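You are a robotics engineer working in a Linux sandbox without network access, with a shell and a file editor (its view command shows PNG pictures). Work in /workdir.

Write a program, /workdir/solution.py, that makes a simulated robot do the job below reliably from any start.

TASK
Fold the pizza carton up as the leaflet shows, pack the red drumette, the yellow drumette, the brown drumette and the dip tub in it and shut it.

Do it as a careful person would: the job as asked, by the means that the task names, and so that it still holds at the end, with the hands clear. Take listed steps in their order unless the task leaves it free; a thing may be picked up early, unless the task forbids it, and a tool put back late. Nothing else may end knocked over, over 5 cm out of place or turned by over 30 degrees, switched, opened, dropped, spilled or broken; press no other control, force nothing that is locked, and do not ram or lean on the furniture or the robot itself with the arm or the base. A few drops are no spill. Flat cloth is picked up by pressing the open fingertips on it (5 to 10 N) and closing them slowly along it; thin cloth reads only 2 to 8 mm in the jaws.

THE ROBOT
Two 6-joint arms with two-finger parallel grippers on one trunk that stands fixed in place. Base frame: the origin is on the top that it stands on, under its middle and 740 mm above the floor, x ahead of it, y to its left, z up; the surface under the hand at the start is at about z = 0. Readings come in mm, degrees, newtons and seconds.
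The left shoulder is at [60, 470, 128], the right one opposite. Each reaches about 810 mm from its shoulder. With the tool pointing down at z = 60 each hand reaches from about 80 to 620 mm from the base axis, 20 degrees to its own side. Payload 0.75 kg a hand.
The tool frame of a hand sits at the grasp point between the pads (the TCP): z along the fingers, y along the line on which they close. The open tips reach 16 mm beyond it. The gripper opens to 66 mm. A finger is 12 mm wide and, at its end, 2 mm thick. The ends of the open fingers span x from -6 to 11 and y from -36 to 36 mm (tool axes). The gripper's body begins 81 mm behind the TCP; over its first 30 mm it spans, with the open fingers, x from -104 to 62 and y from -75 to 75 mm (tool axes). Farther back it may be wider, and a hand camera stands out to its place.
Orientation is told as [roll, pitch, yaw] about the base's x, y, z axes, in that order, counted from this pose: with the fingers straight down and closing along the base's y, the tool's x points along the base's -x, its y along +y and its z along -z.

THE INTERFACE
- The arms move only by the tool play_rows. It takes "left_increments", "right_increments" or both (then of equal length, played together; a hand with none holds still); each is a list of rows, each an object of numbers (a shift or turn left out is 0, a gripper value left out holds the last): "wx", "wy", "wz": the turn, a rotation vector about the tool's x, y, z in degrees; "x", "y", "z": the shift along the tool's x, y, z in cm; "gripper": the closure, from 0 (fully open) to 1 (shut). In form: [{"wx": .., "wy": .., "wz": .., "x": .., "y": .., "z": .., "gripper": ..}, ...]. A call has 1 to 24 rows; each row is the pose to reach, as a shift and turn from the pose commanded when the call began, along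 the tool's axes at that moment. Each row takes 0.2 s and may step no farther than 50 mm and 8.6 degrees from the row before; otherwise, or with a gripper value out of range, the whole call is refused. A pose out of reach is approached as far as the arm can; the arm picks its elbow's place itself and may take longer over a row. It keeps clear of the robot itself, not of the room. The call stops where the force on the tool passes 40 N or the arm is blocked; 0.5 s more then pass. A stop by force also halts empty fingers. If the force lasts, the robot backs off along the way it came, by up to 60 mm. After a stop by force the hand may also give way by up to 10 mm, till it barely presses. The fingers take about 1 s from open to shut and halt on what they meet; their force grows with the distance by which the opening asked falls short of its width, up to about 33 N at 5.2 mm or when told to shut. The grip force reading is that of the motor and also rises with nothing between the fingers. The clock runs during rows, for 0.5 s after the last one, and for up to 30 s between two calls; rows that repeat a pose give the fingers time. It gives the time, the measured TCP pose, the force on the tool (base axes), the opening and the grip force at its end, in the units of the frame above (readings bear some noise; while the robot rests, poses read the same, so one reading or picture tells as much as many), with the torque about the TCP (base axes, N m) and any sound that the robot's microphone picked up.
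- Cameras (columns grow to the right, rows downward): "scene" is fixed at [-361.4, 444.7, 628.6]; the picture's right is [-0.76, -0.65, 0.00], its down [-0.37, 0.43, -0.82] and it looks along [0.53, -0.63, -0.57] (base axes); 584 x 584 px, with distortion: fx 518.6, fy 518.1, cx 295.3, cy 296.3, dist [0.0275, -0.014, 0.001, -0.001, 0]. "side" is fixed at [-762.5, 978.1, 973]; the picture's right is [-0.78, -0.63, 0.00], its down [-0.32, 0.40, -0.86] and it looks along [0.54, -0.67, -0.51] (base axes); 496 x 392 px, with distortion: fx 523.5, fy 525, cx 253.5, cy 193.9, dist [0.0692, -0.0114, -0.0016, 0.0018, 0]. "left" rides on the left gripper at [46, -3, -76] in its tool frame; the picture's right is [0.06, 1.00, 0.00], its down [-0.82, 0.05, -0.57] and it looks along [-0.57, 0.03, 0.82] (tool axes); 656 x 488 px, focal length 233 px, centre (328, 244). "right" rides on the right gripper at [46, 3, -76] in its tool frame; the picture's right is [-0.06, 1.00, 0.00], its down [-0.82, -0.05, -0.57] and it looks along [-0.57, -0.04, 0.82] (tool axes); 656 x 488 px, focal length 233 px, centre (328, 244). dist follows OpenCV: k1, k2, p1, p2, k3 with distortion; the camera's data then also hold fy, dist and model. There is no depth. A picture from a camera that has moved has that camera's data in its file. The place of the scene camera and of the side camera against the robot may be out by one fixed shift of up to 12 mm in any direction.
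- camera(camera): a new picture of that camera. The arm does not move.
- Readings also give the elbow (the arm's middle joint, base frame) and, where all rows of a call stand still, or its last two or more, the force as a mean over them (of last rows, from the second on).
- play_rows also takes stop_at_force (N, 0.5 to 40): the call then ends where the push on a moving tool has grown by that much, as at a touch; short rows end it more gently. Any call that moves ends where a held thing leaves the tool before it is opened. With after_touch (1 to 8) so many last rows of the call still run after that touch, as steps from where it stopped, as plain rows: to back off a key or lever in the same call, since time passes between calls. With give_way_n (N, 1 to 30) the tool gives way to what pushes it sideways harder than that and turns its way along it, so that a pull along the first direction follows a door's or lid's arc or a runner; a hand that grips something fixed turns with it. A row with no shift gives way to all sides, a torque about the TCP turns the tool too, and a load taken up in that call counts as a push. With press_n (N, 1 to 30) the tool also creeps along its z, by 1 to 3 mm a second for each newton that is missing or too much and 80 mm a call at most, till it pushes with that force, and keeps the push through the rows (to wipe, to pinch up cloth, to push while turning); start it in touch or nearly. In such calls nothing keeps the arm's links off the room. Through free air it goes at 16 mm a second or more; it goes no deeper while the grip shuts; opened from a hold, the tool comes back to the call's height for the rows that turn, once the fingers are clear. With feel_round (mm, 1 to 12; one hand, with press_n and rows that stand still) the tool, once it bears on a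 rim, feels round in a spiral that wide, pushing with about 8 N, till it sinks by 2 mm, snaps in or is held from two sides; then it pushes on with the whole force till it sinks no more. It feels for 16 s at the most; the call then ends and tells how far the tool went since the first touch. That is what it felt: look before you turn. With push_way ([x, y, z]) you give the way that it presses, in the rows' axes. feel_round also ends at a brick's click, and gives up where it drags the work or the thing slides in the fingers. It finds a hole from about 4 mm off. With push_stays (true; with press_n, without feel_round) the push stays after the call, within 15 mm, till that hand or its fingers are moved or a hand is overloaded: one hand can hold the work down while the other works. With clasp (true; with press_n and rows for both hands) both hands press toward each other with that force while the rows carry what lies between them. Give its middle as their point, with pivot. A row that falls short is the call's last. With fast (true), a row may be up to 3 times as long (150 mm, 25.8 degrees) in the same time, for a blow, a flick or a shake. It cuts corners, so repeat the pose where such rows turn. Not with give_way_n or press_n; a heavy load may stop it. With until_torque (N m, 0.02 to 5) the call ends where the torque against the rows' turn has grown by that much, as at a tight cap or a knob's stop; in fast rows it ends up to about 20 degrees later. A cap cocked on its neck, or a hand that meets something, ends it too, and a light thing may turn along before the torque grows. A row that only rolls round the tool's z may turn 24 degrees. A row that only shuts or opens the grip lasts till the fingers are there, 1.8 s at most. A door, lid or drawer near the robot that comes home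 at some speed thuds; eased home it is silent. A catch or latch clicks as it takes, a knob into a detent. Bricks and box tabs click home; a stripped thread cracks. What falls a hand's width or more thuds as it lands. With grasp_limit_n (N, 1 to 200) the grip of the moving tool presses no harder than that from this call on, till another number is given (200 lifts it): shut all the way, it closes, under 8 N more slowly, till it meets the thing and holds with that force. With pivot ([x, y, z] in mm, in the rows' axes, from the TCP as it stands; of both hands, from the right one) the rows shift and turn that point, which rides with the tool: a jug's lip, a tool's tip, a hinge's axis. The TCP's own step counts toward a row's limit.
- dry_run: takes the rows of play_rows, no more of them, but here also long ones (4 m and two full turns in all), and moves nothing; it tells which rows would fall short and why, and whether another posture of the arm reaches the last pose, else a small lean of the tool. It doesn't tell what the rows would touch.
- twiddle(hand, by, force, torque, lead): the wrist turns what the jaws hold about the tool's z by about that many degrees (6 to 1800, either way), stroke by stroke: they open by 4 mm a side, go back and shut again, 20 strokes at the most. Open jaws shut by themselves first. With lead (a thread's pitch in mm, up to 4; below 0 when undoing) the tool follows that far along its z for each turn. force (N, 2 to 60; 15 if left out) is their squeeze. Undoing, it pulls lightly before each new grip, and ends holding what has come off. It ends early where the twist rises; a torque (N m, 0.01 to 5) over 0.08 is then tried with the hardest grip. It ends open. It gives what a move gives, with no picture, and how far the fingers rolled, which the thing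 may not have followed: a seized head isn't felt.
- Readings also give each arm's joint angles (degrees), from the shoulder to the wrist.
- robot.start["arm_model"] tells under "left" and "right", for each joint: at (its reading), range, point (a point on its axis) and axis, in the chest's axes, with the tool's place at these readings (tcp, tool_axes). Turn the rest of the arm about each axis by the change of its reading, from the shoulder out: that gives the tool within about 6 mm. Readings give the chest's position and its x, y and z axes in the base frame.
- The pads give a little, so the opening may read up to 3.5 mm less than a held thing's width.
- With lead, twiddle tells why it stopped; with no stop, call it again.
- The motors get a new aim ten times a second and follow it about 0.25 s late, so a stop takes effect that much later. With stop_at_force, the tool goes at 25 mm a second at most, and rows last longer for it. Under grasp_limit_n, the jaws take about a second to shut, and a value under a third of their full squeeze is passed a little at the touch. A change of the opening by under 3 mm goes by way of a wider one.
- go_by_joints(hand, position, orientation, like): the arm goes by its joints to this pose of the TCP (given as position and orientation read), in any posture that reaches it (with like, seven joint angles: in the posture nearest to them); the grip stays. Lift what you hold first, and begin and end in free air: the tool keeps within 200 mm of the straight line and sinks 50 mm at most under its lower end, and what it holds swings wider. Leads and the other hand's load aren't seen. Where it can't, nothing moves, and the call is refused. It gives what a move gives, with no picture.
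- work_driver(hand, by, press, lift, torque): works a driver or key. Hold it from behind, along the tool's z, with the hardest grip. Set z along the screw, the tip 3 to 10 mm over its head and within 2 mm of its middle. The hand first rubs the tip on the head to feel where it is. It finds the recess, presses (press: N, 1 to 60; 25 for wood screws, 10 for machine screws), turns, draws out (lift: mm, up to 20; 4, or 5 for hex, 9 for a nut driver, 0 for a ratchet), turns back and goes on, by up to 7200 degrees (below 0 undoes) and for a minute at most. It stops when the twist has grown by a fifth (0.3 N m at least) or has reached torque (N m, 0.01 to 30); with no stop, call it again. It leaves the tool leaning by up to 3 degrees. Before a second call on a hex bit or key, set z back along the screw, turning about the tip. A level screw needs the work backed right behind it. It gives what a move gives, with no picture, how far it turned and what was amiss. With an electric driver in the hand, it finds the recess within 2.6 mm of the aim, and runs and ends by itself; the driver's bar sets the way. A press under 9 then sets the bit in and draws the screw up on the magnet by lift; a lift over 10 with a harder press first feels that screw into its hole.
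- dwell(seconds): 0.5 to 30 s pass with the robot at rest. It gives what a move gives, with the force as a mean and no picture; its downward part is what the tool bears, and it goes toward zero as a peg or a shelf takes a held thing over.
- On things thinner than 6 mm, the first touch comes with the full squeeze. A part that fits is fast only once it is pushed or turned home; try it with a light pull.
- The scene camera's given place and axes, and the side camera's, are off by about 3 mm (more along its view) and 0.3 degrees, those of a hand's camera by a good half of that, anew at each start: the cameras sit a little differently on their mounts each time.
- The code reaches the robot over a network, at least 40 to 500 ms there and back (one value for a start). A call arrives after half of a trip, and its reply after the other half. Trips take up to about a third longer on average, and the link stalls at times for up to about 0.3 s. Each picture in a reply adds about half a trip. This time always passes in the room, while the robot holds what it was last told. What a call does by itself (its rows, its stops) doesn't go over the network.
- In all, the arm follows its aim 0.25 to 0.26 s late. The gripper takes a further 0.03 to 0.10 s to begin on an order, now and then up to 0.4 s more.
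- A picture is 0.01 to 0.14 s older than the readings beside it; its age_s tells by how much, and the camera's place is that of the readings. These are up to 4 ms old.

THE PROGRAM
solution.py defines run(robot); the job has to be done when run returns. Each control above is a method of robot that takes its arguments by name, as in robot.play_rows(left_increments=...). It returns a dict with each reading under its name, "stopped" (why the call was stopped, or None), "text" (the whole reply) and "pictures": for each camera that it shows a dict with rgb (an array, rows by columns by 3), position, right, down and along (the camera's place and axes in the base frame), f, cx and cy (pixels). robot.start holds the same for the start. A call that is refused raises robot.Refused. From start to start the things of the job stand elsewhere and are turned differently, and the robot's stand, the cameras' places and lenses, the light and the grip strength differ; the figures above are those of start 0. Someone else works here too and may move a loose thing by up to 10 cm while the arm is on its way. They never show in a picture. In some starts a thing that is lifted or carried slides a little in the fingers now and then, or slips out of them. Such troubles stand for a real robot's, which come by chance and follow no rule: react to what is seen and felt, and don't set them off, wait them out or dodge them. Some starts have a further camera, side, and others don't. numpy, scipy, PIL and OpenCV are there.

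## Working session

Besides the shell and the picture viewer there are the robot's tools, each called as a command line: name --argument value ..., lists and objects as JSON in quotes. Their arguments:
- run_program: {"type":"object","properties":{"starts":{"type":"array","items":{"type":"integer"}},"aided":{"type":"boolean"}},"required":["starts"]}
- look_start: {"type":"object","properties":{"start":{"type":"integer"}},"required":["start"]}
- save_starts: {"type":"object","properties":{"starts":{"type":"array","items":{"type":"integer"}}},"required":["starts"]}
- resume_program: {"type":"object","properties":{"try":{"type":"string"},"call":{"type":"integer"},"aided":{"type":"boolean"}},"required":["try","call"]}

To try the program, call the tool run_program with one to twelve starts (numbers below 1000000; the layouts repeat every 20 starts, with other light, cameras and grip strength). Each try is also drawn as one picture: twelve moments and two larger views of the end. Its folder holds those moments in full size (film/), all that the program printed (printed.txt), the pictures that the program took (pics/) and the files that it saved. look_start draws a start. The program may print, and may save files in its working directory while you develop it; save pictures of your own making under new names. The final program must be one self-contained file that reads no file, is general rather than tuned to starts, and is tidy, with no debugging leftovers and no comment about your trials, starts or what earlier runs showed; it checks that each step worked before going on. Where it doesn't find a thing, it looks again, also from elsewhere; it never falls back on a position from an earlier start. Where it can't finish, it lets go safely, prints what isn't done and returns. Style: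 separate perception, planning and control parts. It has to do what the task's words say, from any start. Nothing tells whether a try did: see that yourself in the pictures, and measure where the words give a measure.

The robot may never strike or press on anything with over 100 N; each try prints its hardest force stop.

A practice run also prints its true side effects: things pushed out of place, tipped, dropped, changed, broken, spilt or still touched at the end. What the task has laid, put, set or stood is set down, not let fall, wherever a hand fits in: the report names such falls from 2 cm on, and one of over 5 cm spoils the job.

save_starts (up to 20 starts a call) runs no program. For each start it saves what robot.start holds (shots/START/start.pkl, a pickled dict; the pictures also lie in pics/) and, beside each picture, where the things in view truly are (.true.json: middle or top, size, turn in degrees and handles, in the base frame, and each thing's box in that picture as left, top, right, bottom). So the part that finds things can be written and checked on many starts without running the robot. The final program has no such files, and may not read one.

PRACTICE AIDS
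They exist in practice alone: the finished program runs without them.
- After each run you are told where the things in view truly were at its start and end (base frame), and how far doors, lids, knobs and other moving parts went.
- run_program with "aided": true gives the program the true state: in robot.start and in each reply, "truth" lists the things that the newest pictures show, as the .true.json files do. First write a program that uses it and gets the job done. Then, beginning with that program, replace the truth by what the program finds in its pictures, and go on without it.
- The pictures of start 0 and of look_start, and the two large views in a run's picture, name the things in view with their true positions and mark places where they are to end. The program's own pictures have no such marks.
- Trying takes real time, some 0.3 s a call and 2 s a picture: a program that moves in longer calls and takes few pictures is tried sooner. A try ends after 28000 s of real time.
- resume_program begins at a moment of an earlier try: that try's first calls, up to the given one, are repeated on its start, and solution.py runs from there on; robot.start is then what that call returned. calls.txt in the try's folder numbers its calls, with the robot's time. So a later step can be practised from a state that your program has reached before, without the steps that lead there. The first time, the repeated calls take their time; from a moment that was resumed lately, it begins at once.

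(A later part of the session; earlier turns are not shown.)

```bash
cd /workdir && cat p/c_u_carton.py p/c_state.py
```

```text
# ======================================================================================
# Perception: the carton, from its edges and creases
# ======================================================================================

RIM, CREASE, SLOT = range(3)
PIXEL_STEP = 0.5
WALL_TOP = list(PANELS).index("wall top")  # seen from inside, its two creases look like one

# How a kind of line looks: the weights of these cues in the log of its odds.
#                      none  thin  tint  dashed shaded lighter wide  redder sharp
#                            dip   step         inside inside  dip          step
LOOKS = np.array([[-2.7, 1.0, 2.6, 0.4, 0.5, 1.5, 0.5, 2.6, 1.3],  # slot
                  [-2.6, 3.8, 1.2, -4.1, -0.1, 1.7, 2.2, -3.2, 0.6],  # flat crease
                  [-1.4, 1.5, 0.6, -0.5, 1.9, -1.0, 1.2, -1.5, 1.5],  # inner corner
                  [-1.7, 0.9, 2.5, 1.8, -1.0, 0.5, 0.6, -1.1, 0.5],  # cut face, raised
                  [-1.6, -0.1, 2.5, -0.6, -0.6, 3.6, 1.8, -0.6, 0.8],  # cut face on the table
                  [-1.6, 0.3, 3.1, -0.5, -0.8, 0.6, 0.7, -0.7, 0.9],  # outline, raised
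                  [-2.9, 1.0, 2.1, -0.3, 2.9, -4.4, 1.5, 0.2, 0.6],  # foot of a wall
                  [-1.9, -0.9, 4.9, -0.4, -0.7, 2.6, 1.3, -1.4, 0.8]])  # outline on the table
MAP_CORNER, MAP_SIZE = np.array([-150, -200]), np.array([300, 550])


def _panel_map():
    """For each mm of the flat blank, the number of the panel there, or -1."""
    numbers = np.full(MAP_SIZE[::-1], -1, np.int16)
    for number, panel in enumerate(PANELS.values()):
        cv2.fillPoly(numbers, [np.rint(16 * (panel["outline"] - MAP_CORNER)).astype(np.int32)], number, shift=4)
    return numbers


PANEL_MAP = _panel_map()


def panel_at(points):
    x, y = np.moveaxis(np.clip(np.rint(points - MAP_CORNER), 0, MAP_SIZE - 1).astype(int), -1, 0)
    return PANEL_MAP[y, x]


def _marks():
    """Short pieces of the blank's lines: their panel, the one next to it, kind, middle, half length and inward way."""
    marks = []

    def add(number, a, b, kind=None):
        count, inward = max(1, round(norm(b - a) / 24)), (b - a)[::-1] * [-1, 1] / norm(b - a)
        for middle in np.linspace(a, b, 2 * count + 1)[1::2] if norm(b - a) > 12 else []:
            inward = inward if panel_at(middle + 2 * inward) == number else -inward
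            beyond = number if kind else panel_at(middle - 1.4 * inward)
            if beyond <= number:
                marks.append((number, beyond if beyond >= 0 else number, kind or (CREASE if 0 <= beyond < number else RIM),
                              [*middle, 0], [*(b - a) / (2 * count), 0], [*inward, 0]))

    for number, panel in enumerate(PANELS.values()):
        for a, b in zip(panel["outline"], np.roll(panel["outline"], 1, 0)):
            add(number, a, b)
    for sign in (1, -1):
        add(0, np.array([34 * sign, -79.3]), np.array([67 * sign, -79.3]), SLOT)
    return [np.array(column) for column in zip(*marks)]


MARK_PANEL, MARK_PARENT, MARK_KIND, MARK_MIDDLE, MARK_HALF, MARK_INWARD = _marks()


def panels_in_view(view, x):
    """The panels' poses in the camera's frame, for a row of states."""
    return np.array([inv(view.camera(state)) @ flat_pose(state[Estimate.PLACE]) @ np.array(list(panel_frames(view.estimate.angles(state)).values()))
                     for state in x])


def carry(frames, points):
    return (frames[..., :3, :3] @ points[..., None])[..., 0] + frames[..., :3, 3]


class Lines:
    """The marks that a camera sees of the carton in any of a row of states, as dark bands or as outlines."""

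    def __init__(self, view, states, wanted=True):
        frames = panels_in_view(view, states)
        eye = inv(frames)[..., :3, 3]
        facing = (eye - [0, 0, CARD / 2])[..., 2]
        inside, parent_inside = facing[:, MARK_PANEL] > 0, facing[:, MARK_PARENT] > 0
        bent = np.clip(np.c_[np.zeros(len(states)), states[:, Estimate.ANGLES]][:, MARK_PANEL], 0, 110)
        cut_face = (MARK_KIND == RIM) & (((eye[:, MARK_PANEL] - MARK_MIDDLE) * MARK_INWARD).sum(-1) < 0)
        groove = (MARK_KIND == SLOT) | (MARK_KIND == CREASE) & inside & parent_inside

        # A line lies along a face's border; a band reaches across the cut face, or to both sides of a groove.
        spot = MARK_MIDDLE + CARD * Z * np.where(cut_face, 0.5, inside)[..., None]
        spot = spot + MARK_INWARD * (groove * CARD / 2 * np.tan(np.radians(bent / 2)))[..., None]
        across = np.where(cut_face[..., None], CARD / 2 * Z, 1.8 * MARK_INWARD * groove[..., None])
        own = frames[:, MARK_PANEL]
        middle = carry(own, spot)
        centre, a, b, edge, within = (view.pixels(carry(own, spot + way)) for way in (0, -MARK_HALF, MARK_HALF, across, 10 * MARK_INWARD))
        length = norm(b - a, axis=-1) + 1e-6
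        normal = (b - a)[..., ::-1] * [-1, 1] / length[..., None]
        depth = ((within - centre) * normal).sum(-1)
        seen = wanted & view.shows(a) & view.shows(b) & (length > 6) & (cut_face | (np.abs(depth) > 1.2))
        seen &= (MARK_KIND == RIM) | groove & inside & (MARK_PANEL != WALL_TOP) | ~inside & (bent > 25)

        state, mark = np.nonzero(seen)
        eyes, ends = eye[state], carry(inv(frames)[state], middle[seen][:, None])
        share = (CARD / 2 - ends[..., 2]) / (eyes[..., 2] - ends[..., 2])
        hidden = (panel_at((ends + share[..., None] * (eyes - ends))[..., :2]) == np.arange(len(PANELS))) & (share > 0) & (share < 1)
        hidden[np.arange(len(mark)), MARK_PANEL[mark]] = False
        seen[state, mark] = ~hidden.any(-1)

        self.view, (self.state, self.mark) = view, np.nonzero(seen)
        self.spot, self.centre, self.half = spot[seen], centre[seen], (b - a)[seen] / 2
        self.normal = (normal * np.where(depth < 0, -1, 1)[..., None])[seen]
        self.width = np.abs(((edge - centre) * normal).sum(-1))[seen]
        raised = carry((inv(frames[:, :1]) @ frames)[:, MARK_PANEL], spot)[..., 2] > 5
        kinds = [MARK_KIND == SLOT, groove & (bent < 8), groove, cut_face & raised, cut_face, raised, MARK_KIND == CREASE]
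        self.looks = LOOKS[np.select(kinds, range(len(kinds)), len(kinds))[seen]]
        self.weight = np.minimum(length[seen] / 16, 1)
        self.scale = view.picture["f"] / middle[seen][:, 2]

    def slopes(self, states):
        """How far each line lies across from where it is now, in each of these states."""
        moved = self.view.pixels(carry(panels_in_view(self.view, states)[:, MARK_PANEL[self.mark]], self.spot))
        return ((moved - self.centre) * self.normal).sum(-1).T

    def evidence(self, offsets):
        """For each line, shifted by each offset: the log of the odds that it is there; 0 where it would be hidden."""
        across = np.arange(offsets[0] - 15, offsets[-1] + 15, PIXEL_STEP)
        strips = sample(self.view.layers, self.centre[:, None, None] + self.half[:, None, None] * np.linspace(-0.9, 0.9, 11)[:, None, None]
                        + self.normal[:, None, None] * across[:, None])
        dashes = np.minimum(np.abs(np.diff(strips[..., 0], axis=1)), 0.25).mean(1)
        sums, rows = np.cumsum(np.dstack([strips.mean(1), dashes]), 1), np.arange(len(strips))[:, None]

        def mean(near, far):
            first, last = (np.rint((offsets + bound - across[0]) / PIXEL_STEP).astype(int) for bound in (near, far))
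            return (sums[rows, last] - sums[rows, first - 1]) / (last - first + 1)[..., None]

        # Five strips side by side, the line's own in the middle, from the outside to the inside.
        w = np.clip(self.width, 0.5, 7)[:, None]
        light, tint, brown, free, dashes = np.moveaxis(np.array([
            mean(-w - 7, -w - 3), mean(-w - 2.5, -w - 1), mean(-w, w), mean(w + 1, w + 2.5), mean(w + 3, w + 7)]), -1, 0)
        cues = np.tanh([((light[1] + light[3]) / 2 - light[2]) / 0.04, np.abs(tint[1] - tint[3]) / 0.03,
                        (dashes[2] - dashes[::4].max(0)) / 0.04, (light[4] - light[3]) / 0.15, (light[3] - light[2]) / 0.25,
                        (light[::4].min(0) - light[2]) / 0.05, (tint[2] - tint[::4].max(0)) / 0.02,
                        (np.abs(light[1] - light[3]) - np.abs(light[::4] - light[1:4:2]).max(0)) / 0.08])
        odds = self.looks[:, :1] + np.einsum("lc,clo->lo", self.looks[:, 1:], cues)
        return np.clip(0.7 * odds, -0.8, 2.0) * self.weight[:, None] * (free[1:4].min(0) > 0.85) * (brown[3] > 0.6)


def best_match(slopes, offsets, evidence, noise, start, rng, count=240):
    """Finds the state (in units of its spread) at which the lines fall on most evidence. Many guesses go through
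    the lines one by one, each as a Kalman filter that draws one of the line's peaks, or none."""
    rows = np.arange(len(slopes))[:, None]
    peaks = np.where(evidence >= ndimage.maximum_filter1d(evidence, 5, axis=1), evidence, -9)
    best = np.argsort(-peaks, 1)[:, :5]
    spots = offsets[best] + slopes @ start[:, None]
    masses = np.maximum(np.exp(peaks[rows, best]) - 1, 0) * noise[:, None]
    floor = np.exp(np.minimum(ndimage.minimum_filter1d(evidence, 17, axis=1), 0))

    def at(table, lines, z):
        return table[lines, np.clip(np.rint(((z - start) @ slopes[lines].T - offsets[0]) / PIXEL_STEP).astype(int), 0, len(offsets) - 1)]

    z, cov, logs = np.zeros((count, slopes.shape[1])), np.tile(np.eye(slopes.shape[1]), (count, 1, 1)), np.zeros(count)
    for line in np.argsort(-masses.max(1) / noise * rng.uniform(0.2, 1, len(noise))):
        pull = cov @ slopes[line]
        spread = pull @ slopes[line] + noise[line] ** 2
        miss = spots[line] - (z @ slopes[line])[:, None]
        odds = np.c_[masses[line] * np.exp(-miss ** 2 / (2 * spread[:, None])) / np.sqrt(spread[:, None]), at(floor, line, z)].cumsum(1)
        drawn = (odds < odds[:, -1:] * rng.random((count, 1))).sum(1)
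        gain = pull * ((drawn < 5) / spread)[:, None]
        z += gain * miss[np.arange(count), drawn % 5][:, None]
        cov -= gain[:, :, None] * pull[:, None, :]
        logs += 0.4 * np.log(odds[:, -1])
        shares = np.exp(logs - logs.max())
        if shares.sum() ** 2 < 0.3 * count * (shares ** 2).sum():
            kept = np.searchsorted(shares.cumsum() / shares.sum(), (np.arange(count) + 0.5) / count)
            z, cov, logs = z[kept], cov[kept], np.zeros(count)
    scores = at(ndimage.maximum_filter1d(evidence, 3, axis=1), rows[:, 0], z).sum(1) - 0.5 * (z ** 2).sum(1)
    return z[scores.argmax()], cov[scores.argmax()], scores.max()


def align(views, prior, cov, rng, wanted=True, reaches=(44, 6)):
    """Fits the state to the pictures: (state, its covariance, score)."""
    values, ways = np.linalg.eigh(cov)
    root = ways * np.sqrt(np.maximum(values, 0))
    z, found = np.zeros(len(prior)), (prior, cov, 0.0)
    for reach in reaches:
        x, offsets = prior + root @ z, np.arange(-reach, reach + 0.1, PIXEL_STEP)
        seen = [lines for lines in (Lines(view, x[None], wanted) for view in views) if len(lines.mark)]
        if not seen:
            break
        slopes = np.vstack([lines.slopes(x + 0.01 * root.T) for lines in seen]) / 0.01
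        evidence = np.vstack([lines.evidence(offsets) for lines in seen])
        noise = np.concatenate([0.6 + 0.35 * lines.scale + 0.25 * lines.width for lines in seen])
        useful = evidence.any(1)
        _, sizes, basis = np.linalg.svd(slopes[useful] / noise[useful, None], full_matrices=False)
        basis = basis[sizes > 0.3]
        if not len(basis):
            break
        part, part_cov, score = best_match(slopes[useful] @ basis.T, offsets, evidence[useful], noise[useful], basis @ z, rng)
        z = part @ basis
        found = prior + root @ z, cov - root @ basis.T @ (np.eye(len(basis)) - part_cov) @ basis @ root.T, score
    return found


def support(views, x):
    """For each panel, the evidence of its own lines at this state, and their number."""
    sums = np.zeros((2, len(PANELS)))
    for lines in (Lines(view, x[None]) for view in views):
        if len(lines.mark):
            evidence = lines.evidence(np.arange(-1, 1.1, PIXEL_STEP)).max(1)
            sums += [np.bincount(MARK_PANEL[lines.mark], values, len(PANELS)) for values in (evidence, lines.weight * (evidence != 0))]
    return sums


def match_quality(views, x):
    evidence, count = support(views, x).sum(1)
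    return evidence / (count + 8)


def fit_carton(views, estimate, moved, before, rng):
    """Aligns the carton: (quality, state, covariance). Where a panel's lines aren't borne out, other angles are
    tried for it, also with the other moved panels as they were before."""
    def in_doubt(panel):
        evidence, count = support(views, best)[:, list(PANELS).index(panel)]
        return evidence < 1.1 * max(count, 3) if panel in moved else count > 3 and evidence < 0.2 * count

    def worth(fit):
        return fit[2] - np.minimum(np.abs(fit[0] - estimate.x)[estimate.ANGLES] / 5, 6).sum()

    x, cov, score = align(views, estimate.x, estimate.cov, rng)
    best, slots = x, [estimate.slot(panel) for panel in moved]
    for panel in filter(in_doubt, estimate.CREASES) if match_quality(views, x) > 0.1 else []:
        slot = estimate.slot(panel)
        near, bases = 2 * cov, np.array([best, best])
        near[[*slots, slot], [*slots, slot]] += 16
        bases[1, slots] = before[slots]
        guesses = np.repeat(bases[:1 + (np.delete(np.abs(bases[1] - best), slot).max() > 15)], 12, 0)
        guesses[:, slot] = np.resize([best[slot], *range(3, 140, 13)], len(guesses))
        best = max((align(views, guess, near, rng, reaches=(20,)) for guess in guesses), key=worth)[0]
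    changed = estimate.ANGLES.start + np.nonzero(np.abs(best - x)[estimate.ANGLES] > 5)[0]
    if len(changed):
        prior, spread = estimate.x.copy(), estimate.cov.copy()
        prior[changed] = best[changed]
        spread[changed, changed] += 16
        x, cov, _ = max((x, cov, score), align(views, prior, spread, rng), key=worth)
    return match_quality(views, x), x, cov

# ======================================================================================
# Perception: what is known of the arms' errors and of the carton's place
# ======================================================================================


def read_tool(reply, hand):
    rot = Rotation.from_euler("xyz", reply[f"{hand}_orientation"], degrees=True).as_matrix()
    return pose(reply[f"{hand}_position"], rot @ TOOL_DOWN)


def read_joints(reply, hand):
    q = joints_for(hand, read_tool(reply, hand))
    return q if np.isfinite(q).all() else np.delete(reply[f"{hand}_joint angles"], 2)


def read_camera(picture):
    axes = np.c_[picture["right"], picture["down"], picture["along"]]
    return pose(picture["position"], Rotation.from_matrix(axes).as_matrix())


class Estimate:
    """Kalman filter over each arm's errors (joint offsets, camera shift, base shift), the scene camera's errors,
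    the carton's place and its panels' angles."""

    ARM_SPREAD = [0.5, 0.4, 0.4, 2.5, 0.7, 3.0, 1.2, 1.2, 1.5, 2.0, 2.0, 1.0]
    SCENE_SPREAD = [7.0, 7.0, 7.0, 0.35, 0.35, 0.35]
    CREASES = list(PANELS)[1:]
    SCENE, PLACE, ANGLES = slice(24, 30), slice(30, 33), slice(33, None)

    def __init__(self, start):
        self.mount = {hand: inv(read_tool(start, hand)) @ read_camera(start["pictures"][hand]) for hand in HANDS}
        spread = np.array(self.ARM_SPREAD * 2 + self.SCENE_SPREAD + [0.0] * 3 + [0.3] * len(self.CREASES))
        self.x, self.cov = np.zeros(len(spread)), np.diag(spread ** 2)

    @property
    def place(self):
        return self.x[self.PLACE].copy()

    @property
    def carton(self):
        return flat_pose(self.place)

    def angles(self, x=None):
        return dict(zip(self.CREASES, (self.x if x is None else x)[self.ANGLES]))

    def slot(self, panel):
        return self.ANGLES.start + self.CREASES.index(panel)

    def errors(self, hand, x=None):
        first = 12 * HANDS.index(hand)
        return np.split((self.x if x is None else x)[first:first + 12], [6, 9])

    def tool(self, hand, q, x=None):
        """True pose of the tool at these joint readings."""
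        offsets, _, base = self.errors(hand, x)
        return shifted(tool_pose(hand, q + offsets), base)

    def joints(self, hand, tool):
        """Joint readings at which the tool truly has this pose."""
        offsets, _, base = self.errors(hand)
        return joints_for(hand, shifted(tool, -base)) - offsets

    def camera(self, name, given, x=None):
        """True pose of a camera whose pose reads as given."""
        if name in HANDS:
            q = joints_for(name, given @ inv(self.mount[name]))
            return self.tool(name, q, x) @ shifted(self.mount[name], self.errors(name, x)[1])
        shift, turned = np.split((self.x if x is None else x)[self.SCENE] * (name == "scene"), 2)
        return shifted(given, shift) @ pose(rot=from_rotvec(turned))

    def doubt(self, part, spread):
        """Makes a part of the state less certain."""
        slots = np.atleast_1d(np.arange(len(self.x))[part])
        self.cov[slots, slots] += np.square(spread)

    def reset(self, panel, angle, spread):
        slot = self.slot(panel)
        self.cov[slot] = self.cov[:, slot] = 0
        self.x[slot], self.cov[slot, slot] = angle, spread ** 2

    def spread(self, panel):
        return math.sqrt(max(self.cov[self.slot(panel), self.slot(panel)], 0))

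    def update(self, slopes, miss, noise):
        spread = slopes @ self.cov @ slopes.T + noise
        gain = self.cov @ slopes.T @ inv(spread)
        self.x = self.x + gain @ miss
        self.cov = self.cov - gain @ spread @ gain.T

    def touch(self, hand, q, tip, level):
        """Takes in that a fingertip rests at this height. Tells by how much it was thought to be higher."""
        def height(x):
            return apply(self.tool(hand, q, x), tip)[2]
        slopes = np.array([[(height(self.x + 0.01 * way) - height(self.x)) / 0.01 for way in np.eye(len(self.x))]])
        miss = height(self.x) - level
        self.doubt(12 * HANDS.index(hand) + 11, 1.0)
        self.update(slopes, np.array([-miss]), np.array([[0.04]]))
        return miss
```

```bash
cd /workdir && cat p/d_room.py p/dev.py exp/full.py; cat rp.py st.py sim.py
```

```text
# ======================================================================================
# Planning: room for the carton and the arms
# ======================================================================================
# A solid is a function of x, y and z that gives the distance from it.


def upright(outside, top):
    def gap(x, y, z):
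        out, above = outside(x, y), z - top
        return np.hypot(np.maximum(out, 0), np.maximum(above, 0)) + np.minimum(np.maximum(out, above), 0)
    return gap


def post(middle, radius, top):
    return upright(lambda x, y: np.hypot(x - middle[0], y - middle[1]) - radius, top)


def block(place, size):
    def outside(x, y):
        x, y = x - place[0], y - place[1]
        along = np.abs(x * cos(place[2]) + y * sin(place[2])) - size[0] / 2
        across = np.abs(y * cos(place[2]) - x * sin(place[2])) - size[1] / 2
        return np.hypot(np.maximum(along, 0), np.maximum(across, 0)) + np.minimum(np.maximum(along, across), 0)
    return upright(outside, size[2])


def leaflet_solid(leaflet):
    """A block whose face slopes back, along its y, from its foot to its ridge."""
    box, (_, depth, height) = block(place_of(leaflet), LEAFLET_SIZE), LEAFLET_SIZE
    normal = leaflet[:3, :3] @ [0, -height, depth / 2 + LEAFLET_RIDGE] / np.hypot(depth / 2 + LEAFLET_RIDGE, height)
    foot = apply(leaflet, [0, -depth / 2, 0])
    return lambda x, y, z: np.maximum(box(x, y, z), normal[0] * x + normal[1] * y + normal[2] * z - normal @ foot)


def dish_solid(dish):
    """The dish, as high as the drumettes in it."""
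    return block(place_of(dish), (125, 200, 34))


SOLIDS = {"leaflet": leaflet_solid, "dish": dish_solid, TUB: lambda tub: post(tub[:2, 3], 27, 34)}
TRUNK = [post((0, 0), 52, 45), post((0, 0), 36, 100), post((0, 0), 20, 900)]
ARM_FEET = [solid for at in SHOULDER.values()
            for solid in (post(at, 108, 75), post(at, 62, 170), block((-50, at[1], 0), (190, 204, 75)))]
TABLE_EDGE = -45.0
JOINT_SWEEP = np.array([1, 1, 1, 1 / 3, 1 / 3, 1 / 3])  # how much room a joint's turn takes
AT_EASE = {"joint": 12.0, "reach": 22.0, "gap": 16.0, "apart": 28.0}


def ball_gap(a, b, in_step=False):
    """Least gap between two rows of sets of balls: between any two sets, or between those that go together."""
    (middles_a, radii_a), (middles_b, radii_b) = a, b
    if in_step:
        return min(ball_gap((one, radii_a), (other, radii_b)) for one, other in zip(middles_a, middles_b))
    apart = cdist(middles_a.reshape(-1, 3), middles_b.reshape(-1, 3)).reshape(-1, len(radii_a), middles_b.size // 3)
    return ((apart.min(0) - radii_a[:, None]).min(0).reshape(-1, len(radii_b)) - radii_b).min()


class Room:
    """The things on the table that the carton and the arms have to keep clear of, as tables of distances."""

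    LOW, CELL, CELLS = np.array([-400, -820, 0]), 5.0, np.array([261, 321, 66])

    def __init__(self):
        self.things, self._joined = {}, {}
        self.set("robot", *TRUNK, *ARM_FEET)
        self.things["robot"][:2] = 99  # flat card slides under the robot's feet

    def set(self, name, *solids):
        """Puts a thing into the room; without solids, takes it out."""
        x, y, z = (low + self.CELL * np.arange(count) for low, count in zip(self.LOW, self.CELLS))
        table = np.full((len(z), len(x), len(y)), 99, np.int8)
        for solid, layers in itertools.product(solids, np.array_split(np.arange(len(z)), 11)):
            table[layers] = np.clip(np.rint(solid(x[:, None], y, z[layers, None, None])), -99, table[layers])
        self.things[name], self._joined = table, {}

    def _table(self, but):
        names = frozenset(self.things).difference(but)
        if names not in self._joined:
            self._joined[names] = functools.reduce(np.minimum, map(self.things.get, names))
        return self._joined[names]

    def _cells(self, points):
        x, y, z = np.moveaxis(np.clip(np.rint((points - self.LOW) / self.CELL).astype(int), 0, self.CELLS - 1), -1, 0)
        return z, x, y

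    def gap(self, points, but=()):
        return self._table(but)[self._cells(points)].astype(float)

    def carton_gap(self, places, points, but=()):
        return self.gap(apply(flat_pose(places), points), but).min(-1)

    def lattice_gaps(self, lattice, points, but=()):
        """The same for all places of a lattice (x, y, yaw) whose steps are three cells."""
        windows = sliding_window_view(self._table(but), [3 * count - 2 for count in lattice.shape[:2]], (1, 2))[..., ::3, ::3]
        return np.stack([windows[self._cells(apply(corner, points))].min(0) for corner in flat_pose(lattice[0, 0])], -1).ravel()

    def ease(self, hand, tools, but=()):
        """1 where an arm takes a row of poses with room to spare; under 0 where it can't."""
        ease = np.full(len(tools), -1.0)
        wrists = tools[..., :3, 3] - HAND_LENGTH * tools[..., :3, 2]
        spare = UPPER_ARM + FOREARM - 4 - norm(wrists - SHOULDER[hand], axis=-1).max(-1)
        some = np.nonzero(spare > 0)[0]
        q = joints_for(hand, tools[some])
        free = np.minimum(joint_margin(q).min(-1) / AT_EASE["joint"], np.minimum(spare[some] / AT_EASE["reach"], 1.0))
        able = (free > 0) & (np.abs(np.diff(q, axis=-2)).max((-1, -2), initial=0) < 120)
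        some = some[able]
        middles, radii = arm_balls(hand, tools[some], q[able])
        gaps = (self.gap(middles, but) - radii).min((-1, -2), initial=99)
        over_table = middles[..., :2, 0].min((-1, -2), initial=99) - TABLE_EDGE
        ease[some] = np.minimum(free[able], np.minimum(gaps, over_table) / AT_EASE["gap"])
        return ease

    def route(self, hand, start, goal, balls):
        """Joint angles that lead an arm from start to goal, clear of everything and of these balls. It is the shortest
        way through a net of stops, whose links are checked as they come into question."""
        def gap(a, b):
            qs = np.linspace(a, b, int(np.abs((b - a) * JOINT_SWEEP).max() / 2) + 2)
            middles, radii = arm_balls(hand, tool_pose(hand, qs), qs)
            return min((np.minimum(self.gap(middles), middles[..., 2]) - radii).min(), ball_gap((middles, radii), balls))

        ends = min(gap(start, start), gap(goal, goal))
        if gap(start, goal) >= min(25.0, ends - 4):
            return [goal]
        shifts = np.array(list(itertools.product((-90, 0, 90), (-110, 0, 110), (50, 120, 200))))
        stops = joints_for(hand, pose(shifts)[:, None] @ tool_pose(hand, np.linspace(start, goal, 4))).reshape(-1, 6)
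        tucked = [[q[0], *posture, q[5]] for q in np.linspace(start, goal, 3) for posture in ([-10, 75, 0, 60], [-35, 85, 0, 90])]
        stops = np.vstack([start, goal, stops[joint_margin(stops) > 4], tucked])
        lengths = cdist(stops * JOINT_SWEEP, stops * JOINT_SWEEP) + 8
        own = np.array([gap(stop, stop) for stop in stops])
        gaps, checked = np.minimum.outer(own, own), set()
        for wanted in (min(25.0, ends - 4), min(12.0, ends - 4), min(4.0, ends - 7)):
            for _ in range(150):
                before, way = csgraph.dijkstra(lengths * (gaps >= wanted), indices=1, return_predecessors=True)[1], [0]
                while before[way[-1]] >= 0:
                    way.append(before[way[-1]])
                for i, j in set(zip(way, way[1:])) - checked:
                    gaps[i, j] = gaps[j, i] = gap(stops[i], stops[j])
                    checked.add((i, j))
                if len(way) == 1:
                    break
                if gaps[way[:-1], way[1:]].min() >= wanted:
                    return stops[way[1:]]
        raise Trouble(f"no free way for the {hand} hand")

# ---------------------------------------------------------------- dev
import pickle,base64,traceback,time
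LOG=open('log.txt','w')
def log(*a): _print(*a,file=LOG,flush=True,end='; ')
_print=print
def print(*a,**k): log('PRINT',str(a[0]).replace('the force on the tool passed its limit at','force').split('(the readings')[0][:90])
def f1(v): return '['+' '.join(f'{x:.1f}' for x in v)+']'
def f0(v): return '['+' '.join(f'{x:.0f}'.replace('-0','0') if abs(x)<.5 else f'{x:.0f}' for x in v)+']'
SHORT={'left side':'LS','right side':'RS','left front ear':'LFE','right front ear':'RFE','left back ear':'LBE','right back ear':'RBE','front wall':'FW','wall top':'WT','inner wall':'IW','back wall':'BW','lid':'LID','flap':'FL','left wing':'LW','right wing':'RW'}
TRUE={k:'pizza carton '+{'flap':'lid flap','left wing':'left lid wing','right wing':'right lid wing'}.get(k,k) for k in SHORT}
def short(n): return SHORT.get(n,n[:3])
class Spy:
    """robot wrapper that keeps the newest truth and counts calls"""
    def __init__(s,robot,n=0):
        s.r=robot; s.start=robot.start; s.Refused=robot.Refused; s.th={}; s.n=n; s.now={}; s.keep(robot.start)
    def keep(s,r):
        t={t['name']:t for t in r.get('truth') or []}; s.now.update(t); s.th.update(t); return r
    def __getattr__(s,k):
        def call(**a):
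            if k!='camera': s.now={}
            r=getattr(s.r,k)(**a); s.n+=1
            extra={k:str(v)[:70] for k,v in r.items() if k not in('text','truth','pictures','time_s','stopped') and not k.startswith(('left_','right_','chest','left joints','right joints','stops so','stopped in')) and v}
            if extra: log('!',s.n,*extra.values())
            return s.keep(r)
        return call
    def angles(s): return {k:s.th[v]['now'] for k,v in TRUE.items() if v in s.th}
    def place(s):
        t=s.th.get('pizza carton'); return np.array([*t['centre'][:2],t['yaw']],float) if t else None
    def tr(s):
        t=s.now.get('pizza carton'); o=''
        if t: o+=f"C{f0(t['centre'])} y{t['yaw']%360:.0f} "+(f"t{t['tilt']} " if t['tilt'] else '')
        return o+' '.join(f"{SHORT[k]}{s.now[v]['now']:.0f}" for k,v in TRUE.items() if v in s.now and abs(s.now[v]['now'])>1.5)
class DevEyes(Eyes):
    said=None
    def record(s,what,pre):
        r=s.robot; pics={v.name:{**v.picture,'rgb':cv2.imencode('.png',v.picture['rgb'])[1].tobytes()} for v in s.views}; a=s.job.arms
        pickle.dump(dict(n=r.n,what=what,pics=pics,pre=pre,x=s.estimate.x.copy(),mount=s.estimate.mount,place=r.place(),angles=r.angles(),live=list(r.now),seen=dict(s.things),
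            things={n:t for n,t in r.th.items() if 'carton' not in n},q={h:a.joints(h) for h in HANDS}),open(f'rec_{r.n:04d}.pkl','wb'))
    def check(s,*hands):
        e=s.estimate; r=s.robot; pre=(e.x.copy(),e.cov.copy(),s.before,set(s.unsure),s.handled); t0=time.process_time()
        try: super().check(*hands)
        finally: s.record('check',pre)
        A=e.angles(); T={k:v for k,v in r.angles().items() if TRUE[k] in r.now}; o=[]; s.said=s.said or dict.fromkeys(A,0)
        for k,a in A.items():
            bad=k in T and abs(T[k]-a)>6 and not(k in FRONT[1:] and a>60)
            if abs(a-s.said[k])>7 or bad: o.append(f'{SHORT[k]}{a:.0f}'+(f'({T[k]:.0f})' if bad else '')+'?'*(k in s.unsure)); s.said[k]=a
        if 'pizza carton' in r.now:
            d=e.place-r.place(); d[2]=wrap(d[2])
            if norm(d[:2])>9 or abs(d[2])>2.5: o.append('err'+f0(d))
        d=e.place-pre[0][e.PLACE]
        if norm(d[:2])>22 or abs(d[2])>7: o.append('surprise'+f0(d))
        q=match_quality(s.views,e.x)
        if q<1.0: o.append(f'q{q:.1f}')
        if time.process_time()-t0>25: o.append(f'{time.process_time()-t0:.0f}s')
        if o: log(r.n,*o)
        s.job.dump()
    def spot(s,hand,name,*others):
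        try: super().spot(hand,name,*others)
        finally: s.record(name,None)
        log(s.robot.n,s.tell(name))
    def tell(s,name):
        t=s.robot.th.get('oblong dish' if name=='dish' else name); p=place_of(s.things[name])
        if not t: return name[:3]+'@'+f0(p)
        d=p-[*t['centre'][:2],t['yaw']]; d[2]=0 if name==TUB else wrap(2*d[2])/2 if name=='dish' else wrap(d[2])
        return name[:3]+(f0(d) if norm(d)>5 else '')+(f" tilt{t['tilt']}" if t['tilt'] and t['tilt']>8 else '')
class DevJob(Job):
    def dump(s):
        a=s.arms; reply={k:v for k,v in a.reply.items() if k not in('pictures','truth','text')}; e=s.eyes
        st=(a.robot.n,s.estimate.__dict__,{h:x.__dict__ for h,x in a.arm.items()},reply,a.robot.th,[x.name for x in s.done],s.dish_home,s.parked,a.clicks,e.things,e.packed,e.unsure,s.held)
        open(f'state_{a.robot.n}.txt','w').write(base64.b64encode(pickle.dumps(st)).decode())
    def state(s,h):
        Ci=inv(s.estimate.carton); T=s.arms.tool(h); G=s.arms.goal(h); rd=lambda k:s.arms.reading(h,k)
        return f"{h[0].upper()}{f0(apply(Ci@T,FINGERTIP))} e{f0(Ci[:3,:3]@(T[:3,3]-G[:3,3]))} F{f0(Ci[:3,:3]@rd('wrist_force'))} o{rd('opening')} g{rd('gripper_force'):.0f}"
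def make_job(robot,state):
    spy=Spy(robot); room=Room()
    if state is None: est=Estimate(robot.start); arms=Arms(spy,est); eyes=DevEyes(spy,est,room); w=DevJob(arms,eyes,room)
    else:
        est=Estimate.__new__(Estimate); arms=Arms.__new__(Arms); arms.robot=spy; arms.estimate=est; arms.arm={}
        spy.n,est.__dict__,arm,arms.reply,th,names,home,parked,arms.clicks,things,packed,unsure,held=pickle.loads(base64.b64decode(state)); spy.th={**th,**spy.th}
        for h in HANDS: arms.arm[h]=Arm.__new__(Arm); arms.arm[h].__dict__=arm[h]
        eyes=DevEyes(spy,est,room); w=DevJob(arms,eyes,room); eyes.things,eyes.packed,eyes.unsure,w.held,w.dish_home,w.parked=things,packed,unsure,held,home,parked
        for n in SOLIDS:
            if n not in packed and not(held and held[0]==n): room.set(n,SOLIDS[n](things[n]))
        st={x.name:x for g in w.planner.groups for x in g}; w.done=[st[n] for n in names]
    eyes.job=w; plan0=Planner.plan; said=[None]
    def plan(*a):
        p=plan0(*a)
        t='none' if p is None else f">{f0(p.way[-1])}" if len(p.way)>1 else f"{p.option.hand[0]}{str(p.option.how if not isinstance(p.option.how,tuple) else [x for x in p.option.how if np.isscalar(x)]).replace(' ','')}{short(p.helper.how) if p.helper and isinstance(p.helper.how,str) else ''}"
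        if t!=said[0]: log(t+(f' {p.ease:.2f}' if p and p.ease<.7 else ''))
        said[0]=t; return p
    Planner.plan=plan
    return w
def trace_all(w,test=lambda paths:True,only=None):
    mv=w.arms.move
    def move(paths,*a,**k):
        try: return mv(paths,*a,**k)
        finally:
            if test(paths):
                t=w.arms.robot.tr()
                if only: t=' '.join(x for x in t.replace(' -','_-').split() if x.startswith(only))
                log(w.arms.robot.n,' '.join(w.state(h)+f' p{w.arms.arm[h].push:.0f}' for h in paths),'|',t)
    w.arms.move=move
def fine(w,keep,n=2,least=3,cam='scene'):
    mv=w.move
    def move(h,steps,**k):
        if len(steps)<least: return mv(h,steps,**k)
        for i in range(0,len(steps),n):
            mv(h,steps[i:i+n],**k)
            if cam: w.arms.robot.camera(camera=cam)
            log(w.arms.robot.n,w.state(h),'|',*[x for x in w.arms.robot.tr().replace(' -','_-').split() if x.startswith(keep)])
    w.move=move
def guarded(w,body):
    t0=time.time()
    try: body()
    except Trouble as t: log('END',t)
    except Exception: log(traceback.format_exc()[-900:])
    log('done',[short(x.name) for x in w.done][-1:],w.arms.robot.n,f'{time.time()-t0:.0f}s cpu {time.process_time():.0f}')
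def run(robot):
    w=make_job(robot,STATE)
    def body():
        if not STATE:
            w.survey(); log(*[w.eyes.tell(n) for n in w.eyes.things]); w.dump(); w.make_room()
        w.work(); w.withdraw()
    guarded(w,body)
# replay helper for new-format records
from off import *
from rec import load,recs,sheet
import time
SH={'left side':'LS','right side':'RS','left front ear':'LFE','right front ear':'RFE','left back ear':'LBE','right back ear':'RBE','front wall':'FW','wall top':'WT','inner wall':'IW','back wall':'BW','lid':'LID','flap':'FL','left wing':'LW','right wing':'RW'}
def eyes_for(r):
    est=Estimate.__new__(Estimate); est.mount=r['mount']
    if r['pre']: est.x,est.cov=r['pre'][0].copy(),r['pre'][1].copy()
    else: est.x=r['x'].copy(); est.cov=np.eye(len(est.x))
    class R:
        start={'pictures':{}}
        def camera(s,camera): 
            if camera not in r['pics']: raise KeyError(camera)
            return {'pictures':r['pics']}
    class Rm:
        def set(*a): pass
    e=Eyes(R(),est,Rm())
    if r['pre']: e.before,e.unsure,e.handled=r['pre'][2],set(r['pre'][3]),r['pre'][4]
    e.things=dict(r['seen']); e.views=[View(k,p,est) for k,p in r['pics'].items()]
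    return e
def R_(run,n): return load(f'/workdir/runs/{run}/rec_{n:04d}.pkl')
def say(est,r,x=None):
    x=est.x if x is None else x; d=x[est.PLACE]-r['place']; d[2]=wrap(d[2])
    return f0(d)+' '+' '.join(f"{SH[k]}{a:.0f}"+(f"({r['angles'][k]:.0f})" if k in r['angles'] and abs(r['angles'][k]-a)>6 else '') for k,a in est.angles(x).items() if abs(a)>5 or abs(r['angles'].get(k,0))>5)
# loads a dumped state offline
from off import *
import base64,os,glob
os.makedirs('/workdir/tmp/fk',exist_ok=True); _c=os.getcwd(); os.chdir('/workdir/tmp/fk'); exec(open('/workdir/p/dev.py').read(),G); os.chdir(_c)
def job(run,n):
    class R: start={'pictures':{}}; Refused=KeyError
    return G['make_job'](R,open(f'/workdir/runs/{run}/state_{n}.txt').read())
# offline walk through the whole job with ideal outcomes
import sys,time,dv
from off import *
def layout(i):
    th=dv.truth(i)
    if i==14:
        th['oblong dish']=dict(centre=[318,0,6],yaw=0)
        for n,y,a in(('red',62,0),('yellow',0,180),('brown',-61,0)): th[n+' drumette']=dict(centre=[318,y,18],yaw=a,foot_top_z=[4,32])
    return th
def make(i):
    th=layout(i); pl=lambda t:[*t['centre'][:2],t['yaw']]
    things={n:pose([*t['centre'][:2],t['foot_top_z'][0]],turn(Z,t['yaw'] if n!=TUB else 0)) for n,t in th.items() if n in BERTHS}
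    D=flat_pose(pl(th['oblong dish']))
    for n,y,a in(('red',62,0),('yellow',0,180),('brown',-61,0)): things.setdefault(n+' drumette',D@pose((0,y,4),turn(Z,a)))
    room=Room(); room.set('leaflet',leaflet_solid(flat_pose(pl(th['leaflet'])))); room.set('dish',block(pl(th['oblong dish']),(125,200,34)))
    P=Planner(room,leaflet_stages(lambda n:picks(room,n,things[n]))); P.th=th; P.things=things
    return P,np.array(pl(th['pizza carton']))
def short(n): return ''.join(x[0] for x in n.split()).upper() if ' ' in n else n
STROKES={'side':((10,20),(35,12),(70,3)),'wing':((8,20),(27,12),(40,12),(70,3),(96,2)),'flap':((8,20),(27,12),(45,12))}
def walk(i,draw=None):
    P,place=make(i); out=[]; t0=time.time(); legs=0; done=[]; angles=shape_after([])
    total=P.outlook([])[place_number(place)]; t1=time.time()
    while P.pending(done):
        st,_=P.next_stage(done,place); n=st.name; nxt=P.outlook([*done,st])
        for a,drift in STROKES.get(n.split()[-1],[(None,0)]):
            need=st.need(angles)
            for k in range(9):
                pts=carton_points(angles); p=P.plan(need,place,angles,nxt)
                if p is None: out.append(f'**{short(n)} NONE'); break
                if len(p.way)==1:
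                    if p.ease<.55: out.append(f'({short(n)} {p.ease:.2f})')
                    break
                try: pl,h=P.leg(p.way,pts,holds(angles))
                except Trouble: out.append(f'**NOLEG'); pl=p.way
                place=pl[-1].copy(); legs+=1; out.append(short(n)+f0(pl[-1]) if np.allclose(pl[-1],p.way[-1]) else '.')
            if draw: draw(P,place,angles,n,p)
            if drift: place-=drift*(flat_pose(place)@crease_frame(n,angles))[:3,0]; angles[n]=a
        angles.update(st.leaves); done.append(st)
    print(i,f'{t1-t0:.0f}+{time.time()-t1:.0f}s cost {total:.0f} legs {legs}',' '.join(out),flush=True)
if __name__=='__main__':
    for i in sys.argv[1:]: walk(int(i))
```

```bash
cd /workdir && cat p/b_model.py | head -120; cat tmp/sim_all.txt | cut -c1-250 | head -60
```

```text
# ======================================================================================
# Models: the arms
# ======================================================================================

HANDS = ("left", "right")
OTHER = {"left": "right", "right": "left"}
MIRROR = {"left": -1.0, "right": 1.0}
SHOULDER = {"left": np.array([60, 470, 127.9]), "right": np.array([60, -470, 127.9])}
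UPPER_ARM, FOREARM, HAND_LENGTH, ELBOW_KINK = 305.9, 300.0, 199.7, 11.31
JOINT_RANGE = np.array([[-175, 175], [-104, 70], [19, 178], [-175, 175], [8, 126], [-175, 175.0]])
WRIST_TO_TOOL = turn(Y, 90)
TOOL_DOWN = np.diag([-1.0, 1.0, -1.0])
FULL_OPENING = 66.0
FINGERTIP = np.array([3.0, 0.0, 15.5])

# Balls (x, y, z, radius in the tool frame) that cover the gripper, the open fingers first.
FINGER_BALLS = 4
GRIPPER_BALLS = np.array([
    [3, -34, 8, 8], [3, 34, 8, 8], [0, -40, -32, 22], [0, 40, -32, 22],
    [-20, -64, -86, 14], [-20, 64, -86, 14], [16, -64, -86, 14], [16, 64, -86, 14],
    [0, -36, -75, 28], [0, 36, -75, 28], [52, 0, -82, 14], [-82, 0, -120, 34], [-8, 0, -120, 40],
    [0, 0, -160, 38], [0, 0, -200, 38]], float)


def arm_chain(hand, q):
    """Tool pose, and a point on and the direction of each joint's axis."""
    side, shoulder, q = MIRROR[hand], SHOULDER[hand], np.moveaxis(q, -1, 0)
    waist = turn(Z, side * q[0])
    elbow = shoulder + waist @ turn(Y, q[1] + ELBOW_KINK) @ (UPPER_ARM * Z)
    fore = waist @ turn(Y, q[1] + q[2] - 90)
    wrist = elbow + fore @ (FOREARM * X)
    rolled = fore @ turn(X, side * q[3])
    pitched = rolled @ turn(Y, q[4])
    end = pitched @ turn(X, side * q[5])
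    tool = pose(wrist + end @ (HAND_LENGTH * X), end @ WRIST_TO_TOOL)
    axes = [side * Z, waist[..., 1], waist[..., 1], side * fore[..., 0], rolled[..., 1], side * pitched[..., 0]]
    return tool, [shoulder, shoulder, elbow, wrist, wrist, wrist], axes


def tool_pose(hand, q):
    return arm_chain(hand, q)[0]


def joints_for(hand, tool):
    """Joint angles (elbow up) for any array of tool poses; NaN where out of reach."""
    side = MIRROR[hand]
    end = tool[..., :3, :3] @ WRIST_TO_TOOL.T
    wrist = tool[..., :3, 3] - end[..., 0] * HAND_LENGTH - SHOULDER[hand]
    waist = atan2(wrist[..., 1], wrist[..., 0])
    out, height, span = np.hypot(wrist[..., 0], wrist[..., 1]), wrist[..., 2], norm(wrist, axis=-1)
    bend = (UPPER_ARM ** 2 + span ** 2 - FOREARM ** 2) / (2 * UPPER_ARM * span)
    upper = atan2(out, height) - np.degrees(np.arccos(np.where(np.abs(bend) <= 1, bend, np.nan)))
    slope = atan2(UPPER_ARM * cos(upper) - height, out - UPPER_ARM * sin(upper))
    m = np.swapaxes(turn(Z, waist) @ turn(Y, slope), -1, -2) @ end
    return np.stack([side * waist, upper - ELBOW_KINK, slope + 90 - upper + ELBOW_KINK,
                     side * atan2(m[..., 1, 0], -m[..., 2, 0]), np.degrees(np.arccos(np.clip(m[..., 0, 0], -1, 1))),
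                     side * atan2(m[..., 0, 1], m[..., 0, 2])], -1)


def joint_margin(q):
    """Degrees left to the nearest joint limit."""
    return np.nan_to_num(np.minimum(q - JOINT_RANGE[:, 0], JOINT_RANGE[:, 1] - q).min(-1), nan=-99.0)


def arm_balls(hand, tool, q):
    """Middles and radii of balls that cover the gripper, the forearm and the elbow."""
    heading, upper = MIRROR[hand] * q[..., 0], q[..., 1] + ELBOW_KINK
    elbow = SHOULDER[hand] + UPPER_ARM * np.stack([cos(heading) * sin(upper), sin(heading) * sin(upper), cos(upper)], -1)
    gripper = apply(tool, GRIPPER_BALLS[:, :3])
    wrist = gripper[..., -1:, :]
    forearm = wrist + (elbow[..., None, :] - wrist) * np.array([0.2, 0.4, 0.6, 0.8, 1.0])[:, None]
    return np.concatenate([gripper, forearm], -2), np.r_[GRIPPER_BALLS[:, 3], np.full(5, 36.0)]


def joint_lag(hand, q, way):
    """How far the soft joints rest behind their aim: sag, and friction against their last way."""
    tool, points, axes = arm_chain(hand, q)
    masses = ((points[2], 0.5, 2), (points[3], 0.5, 3), ((points[3] + tool[:3, 3]) / 2, 1.0, 6))
    load = np.array([sum(mass * np.cross(at - points[j], -Z) @ axes[j] for at, mass, joints in masses if j < joints)
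                     for j in range(6)]) / 600
    friction = np.array([0.17, 0.37, 0.18, 0.13, 0.24, 0.23]) + np.array([0, 0.54, 0.34, 0, 0, 0]) * np.abs(load)
    return np.array([0, -1, -0.5, -2.5, -0.7, 0]) * load + way * friction


def joint_spring(hand, q, force, at):
    """How far the joints' aim has to lead for the tool's point `at` to exert a force."""
    tool, points, axes = arm_chain(hand, q)
    torque = (np.cross((apply(tool, at) - points) / 1000, force) * axes).sum(1)
    return np.array([0.44, 0.21, 0.22, 0.55, 0.25, 2.2]) * torque


def pointing(yaw, lean=0.0, towards=0.0):
    """Tool pointing down and turned by yaw, with its body leaning to the heading `towards`."""
    return turn(Z, towards) @ turn(Y, lean) @ turn(Z, yaw - towards) @ TOOL_DOWN


def with_tip_at(point, rot, sideways=0.0):
    """Tool pose that puts the fingertips' middle (or a point beside it, along y) at a point."""
    return pose(np.asarray(point, float) - rot @ (FINGERTIP + sideways * Y), rot)


# ======================================================================================
# Models: the carton
# ======================================================================================
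# Its frame lies on the table under the middle of the bottom, y towards the lid. A panel is
# given by its parent, a point on its crease, the way it points when flat, and its outline.

CARD = 3.0


def _band(half_width, y0, y1):
    return [(-half_width, y0), (half_width, y0), (half_width, y1), (-half_width, y1)]


def _twist(crease):
    """Generator of the turn about a crease."""
    hinge = shifted(flat_pose(crease), CARD / 2 * Z)
    return hinge @ np.array([[0, 0, -1, 0], [0, 0, 0, 0], [1, 0, 0, 0], [0, 0, 0, 0]]) @ inv(hinge)


0 23+11s cost 460 legs 9 RS[165 -175 160] FW[195 -190 165] IW[225 -160 145] (RBE 0.42) LW[255 -115 165] flap[255 -100 180] flap[255 -100 180] RW[240 -70 180] RW[240 -70 180] (BW 0.49) RD[255 -100 180]
1 33+24s cost 440 legs 6 RS[180 -205 -185] LFE[210 -175 -185] IW[210 -85 -215] (RW 0.50) RW[210 -70 -185] (RW 0.44) flap[225 -70 -175] (BW 0.49) RD[180 -25 -180]
2 43+44s cost 402 legs 8 RS[180 -160 -185] LFE[195 -145 -180] RFE[195 -100 -195] IW[210 -70 -220] (LW 0.50) (LW 0.50) RW[210 -70 -180] (RW 0.31) RW[225 -70 -185] BW[240 -70 -180] RD[225 -40 -180]
3 105+96s cost 509 legs 8 RS[180 -235 155] RFE[150 -175 135] IW[180 -175 130] RBE[180 -115 160] LW[270 -115 160] flap[300 -115 175] BW[300 -100 170] lid[300 -115 160]
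4 122+41s cost 342 legs 5 RFE[180 -160 150] IW[240 -85 145] RW[255 -85 160] (RW 0.50) (RW 0.31) flap[255 -70 175] BW[255 -70 175]
5 91+22s cost 487 legs 8 LS[135 -175 145] (LS 0.44) (LS 0.50) (RFE 0.50) FW[135 -175 165] IW[240 -160 155] RBE[240 -130 175] flap[255 -130 180] (flap 0.44) flap[255 -115 180] RW[255 -100 180] BW[270 -115 180]
6 21+45s cost 13181 legs 17 LS[15 -175 164] RS[105 -205 185] (RS 0.36) **NOLEG RS[105 -205 185] (RS 0.36) **RFE NONE FW[105 -205 170] IW[90 -160 110] . RBE[105 -220 30] . . LW[195 -25 110] (LW 0.44) LW[315 20 110] (LW 0.31) LW[315 20 110] (LW 0.50) (
7 60+17s cost 401 legs 6 RS[150 -205 176] RFE[240 -205 175] IW[270 -115 170] RW[255 -70 175] RW[255 -70 175] (LW 0.44) (flap 0.31) BW[240 -70 180]
8 29+17s cost 10473 legs 17 RS[120 -220 177] (RS 0.44) (RS 0.38) (RS 0.38) . LS[105 -190 100] LS[105 -190 100] RFE[105 -190 95] FW[75 -175 115] IW[180 -175 120] (IW 0.49) RBE[195 -145 165] LW[195 -130 175] (LW 0.38) LW[195 -130 175] (LW 0.38) LW[165 
9 88+20s cost 615 legs 6 RS[150 125 130] (RS 0.38) (RS 0.38) LFE[195 95 120] IW[225 140 50] LBE[225 125 0] LW[180 95 -35] (BW 0.32) RD[195 80 -35]
10 70+14s cost 410 legs 8 RS[105 -205 150] LS[135 -175 145] (LS 0.44) (LS 0.50) (RFE 0.50) IW[225 -160 145] (RBE 0.42) RW[300 -115 170] RW[300 -115 170] flap[300 -115 175] flap[300 -115 175] (RD 0.44) (YD 0.44) (BD 0.44) (DT 0.44) lid[255 -100 180]
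11 48+16s cost 664 legs 7 RS[180 -220 150] FW[120 -205 175] IW[120 -160 205] flap[90 -175 225] (flap 0.31) (flap 0.31) RW[60 -205 240] BW[135 -115 205] (RD 0.44) (YD 0.44) BD[150 -115 210]
12 41+12s cost 427 legs 7 RS[135 -220 160] LFE[165 -205 140] IW[225 -160 145] (RBE 0.42) RW[225 -85 165] flap[240 -70 180] flap[240 -70 180] BW[240 -70 180]
13 58+14s cost 756 legs 8 LS[60 -160 -177] RS[90 155 -220] . . (IW 0.43) RBE[120 155 -360] RW[120 185 -415] BW[135 125 -385] RD[120 140 -390]
14 52+16s cost 550 legs 10 LS[90 -190 -154] RS[90 -160 -145] RS[90 -160 -145] RFE[165 -190 -150] FW[165 -190 -155] IW[120 -160 -155] LW[120 -175 -130] LW[120 -190 -130] RW[120 -175 -130] (RW 0.31) (RW 0.31) BW[135 -115 -155] (RD 0.31) (YD 0.31) (BD 0
15 23+33s cost 961 legs 11 LS[90 -145 179] RS[75 35 90] RS[60 35 90] IW[60 20 115] RBE[180 35 100] LW[195 35 140] . RW[180 50 165] RW[180 20 160] BW[225 -10 130] (BW 0.49) RD[195 5 155]
16 77+14s cost 322 legs 8 RS[195 -160 -170] RFE[240 -100 -180] IW[225 -55 -170] RW[240 -70 -180] (RW 0.50) RW[270 -70 -180] LW[255 -70 -185] flap[240 -70 -180] BW[240 -70 -180]
17 53+18s cost 386 legs 6 RS[150 -205 -180] RFE[210 -175 -190] IW[270 -115 -190] RW[255 -100 -180] (RW 0.31) flap[285 -100 -180] (BW 0.30) RD[285 -100 -180] (lid 0.50)
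18 45+25s cost 955 legs 14 LS[15 -190 175] RS[75 35 90] RS[105 35 90] IW[135 -10 85] RBE[225 -10 95] LW[315 -25 95] LW[345 -10 95] LW[345 5 100] RW[360 20 85] RW[360 20 85] . (flap 0.50) (flap 0.44) (flap 0.50) . BW[255 20 55] (BW 0.49) lid[180 5 25]
19 37+28s cost 4004 legs 11 RS[75 -190 100] RS[75 -190 100] RS[75 -190 100] FW[60 -175 120] IW[135 -130 120] RBE[165 -70 160] (LW 0.44) (LW 0.31) (LW 0.31) LW[165 -55 170] RW[165 -55 175] (RW 0.44) (RW 0.38) flap[180 -55 185] (flap 0.44) flap[180 -55
```

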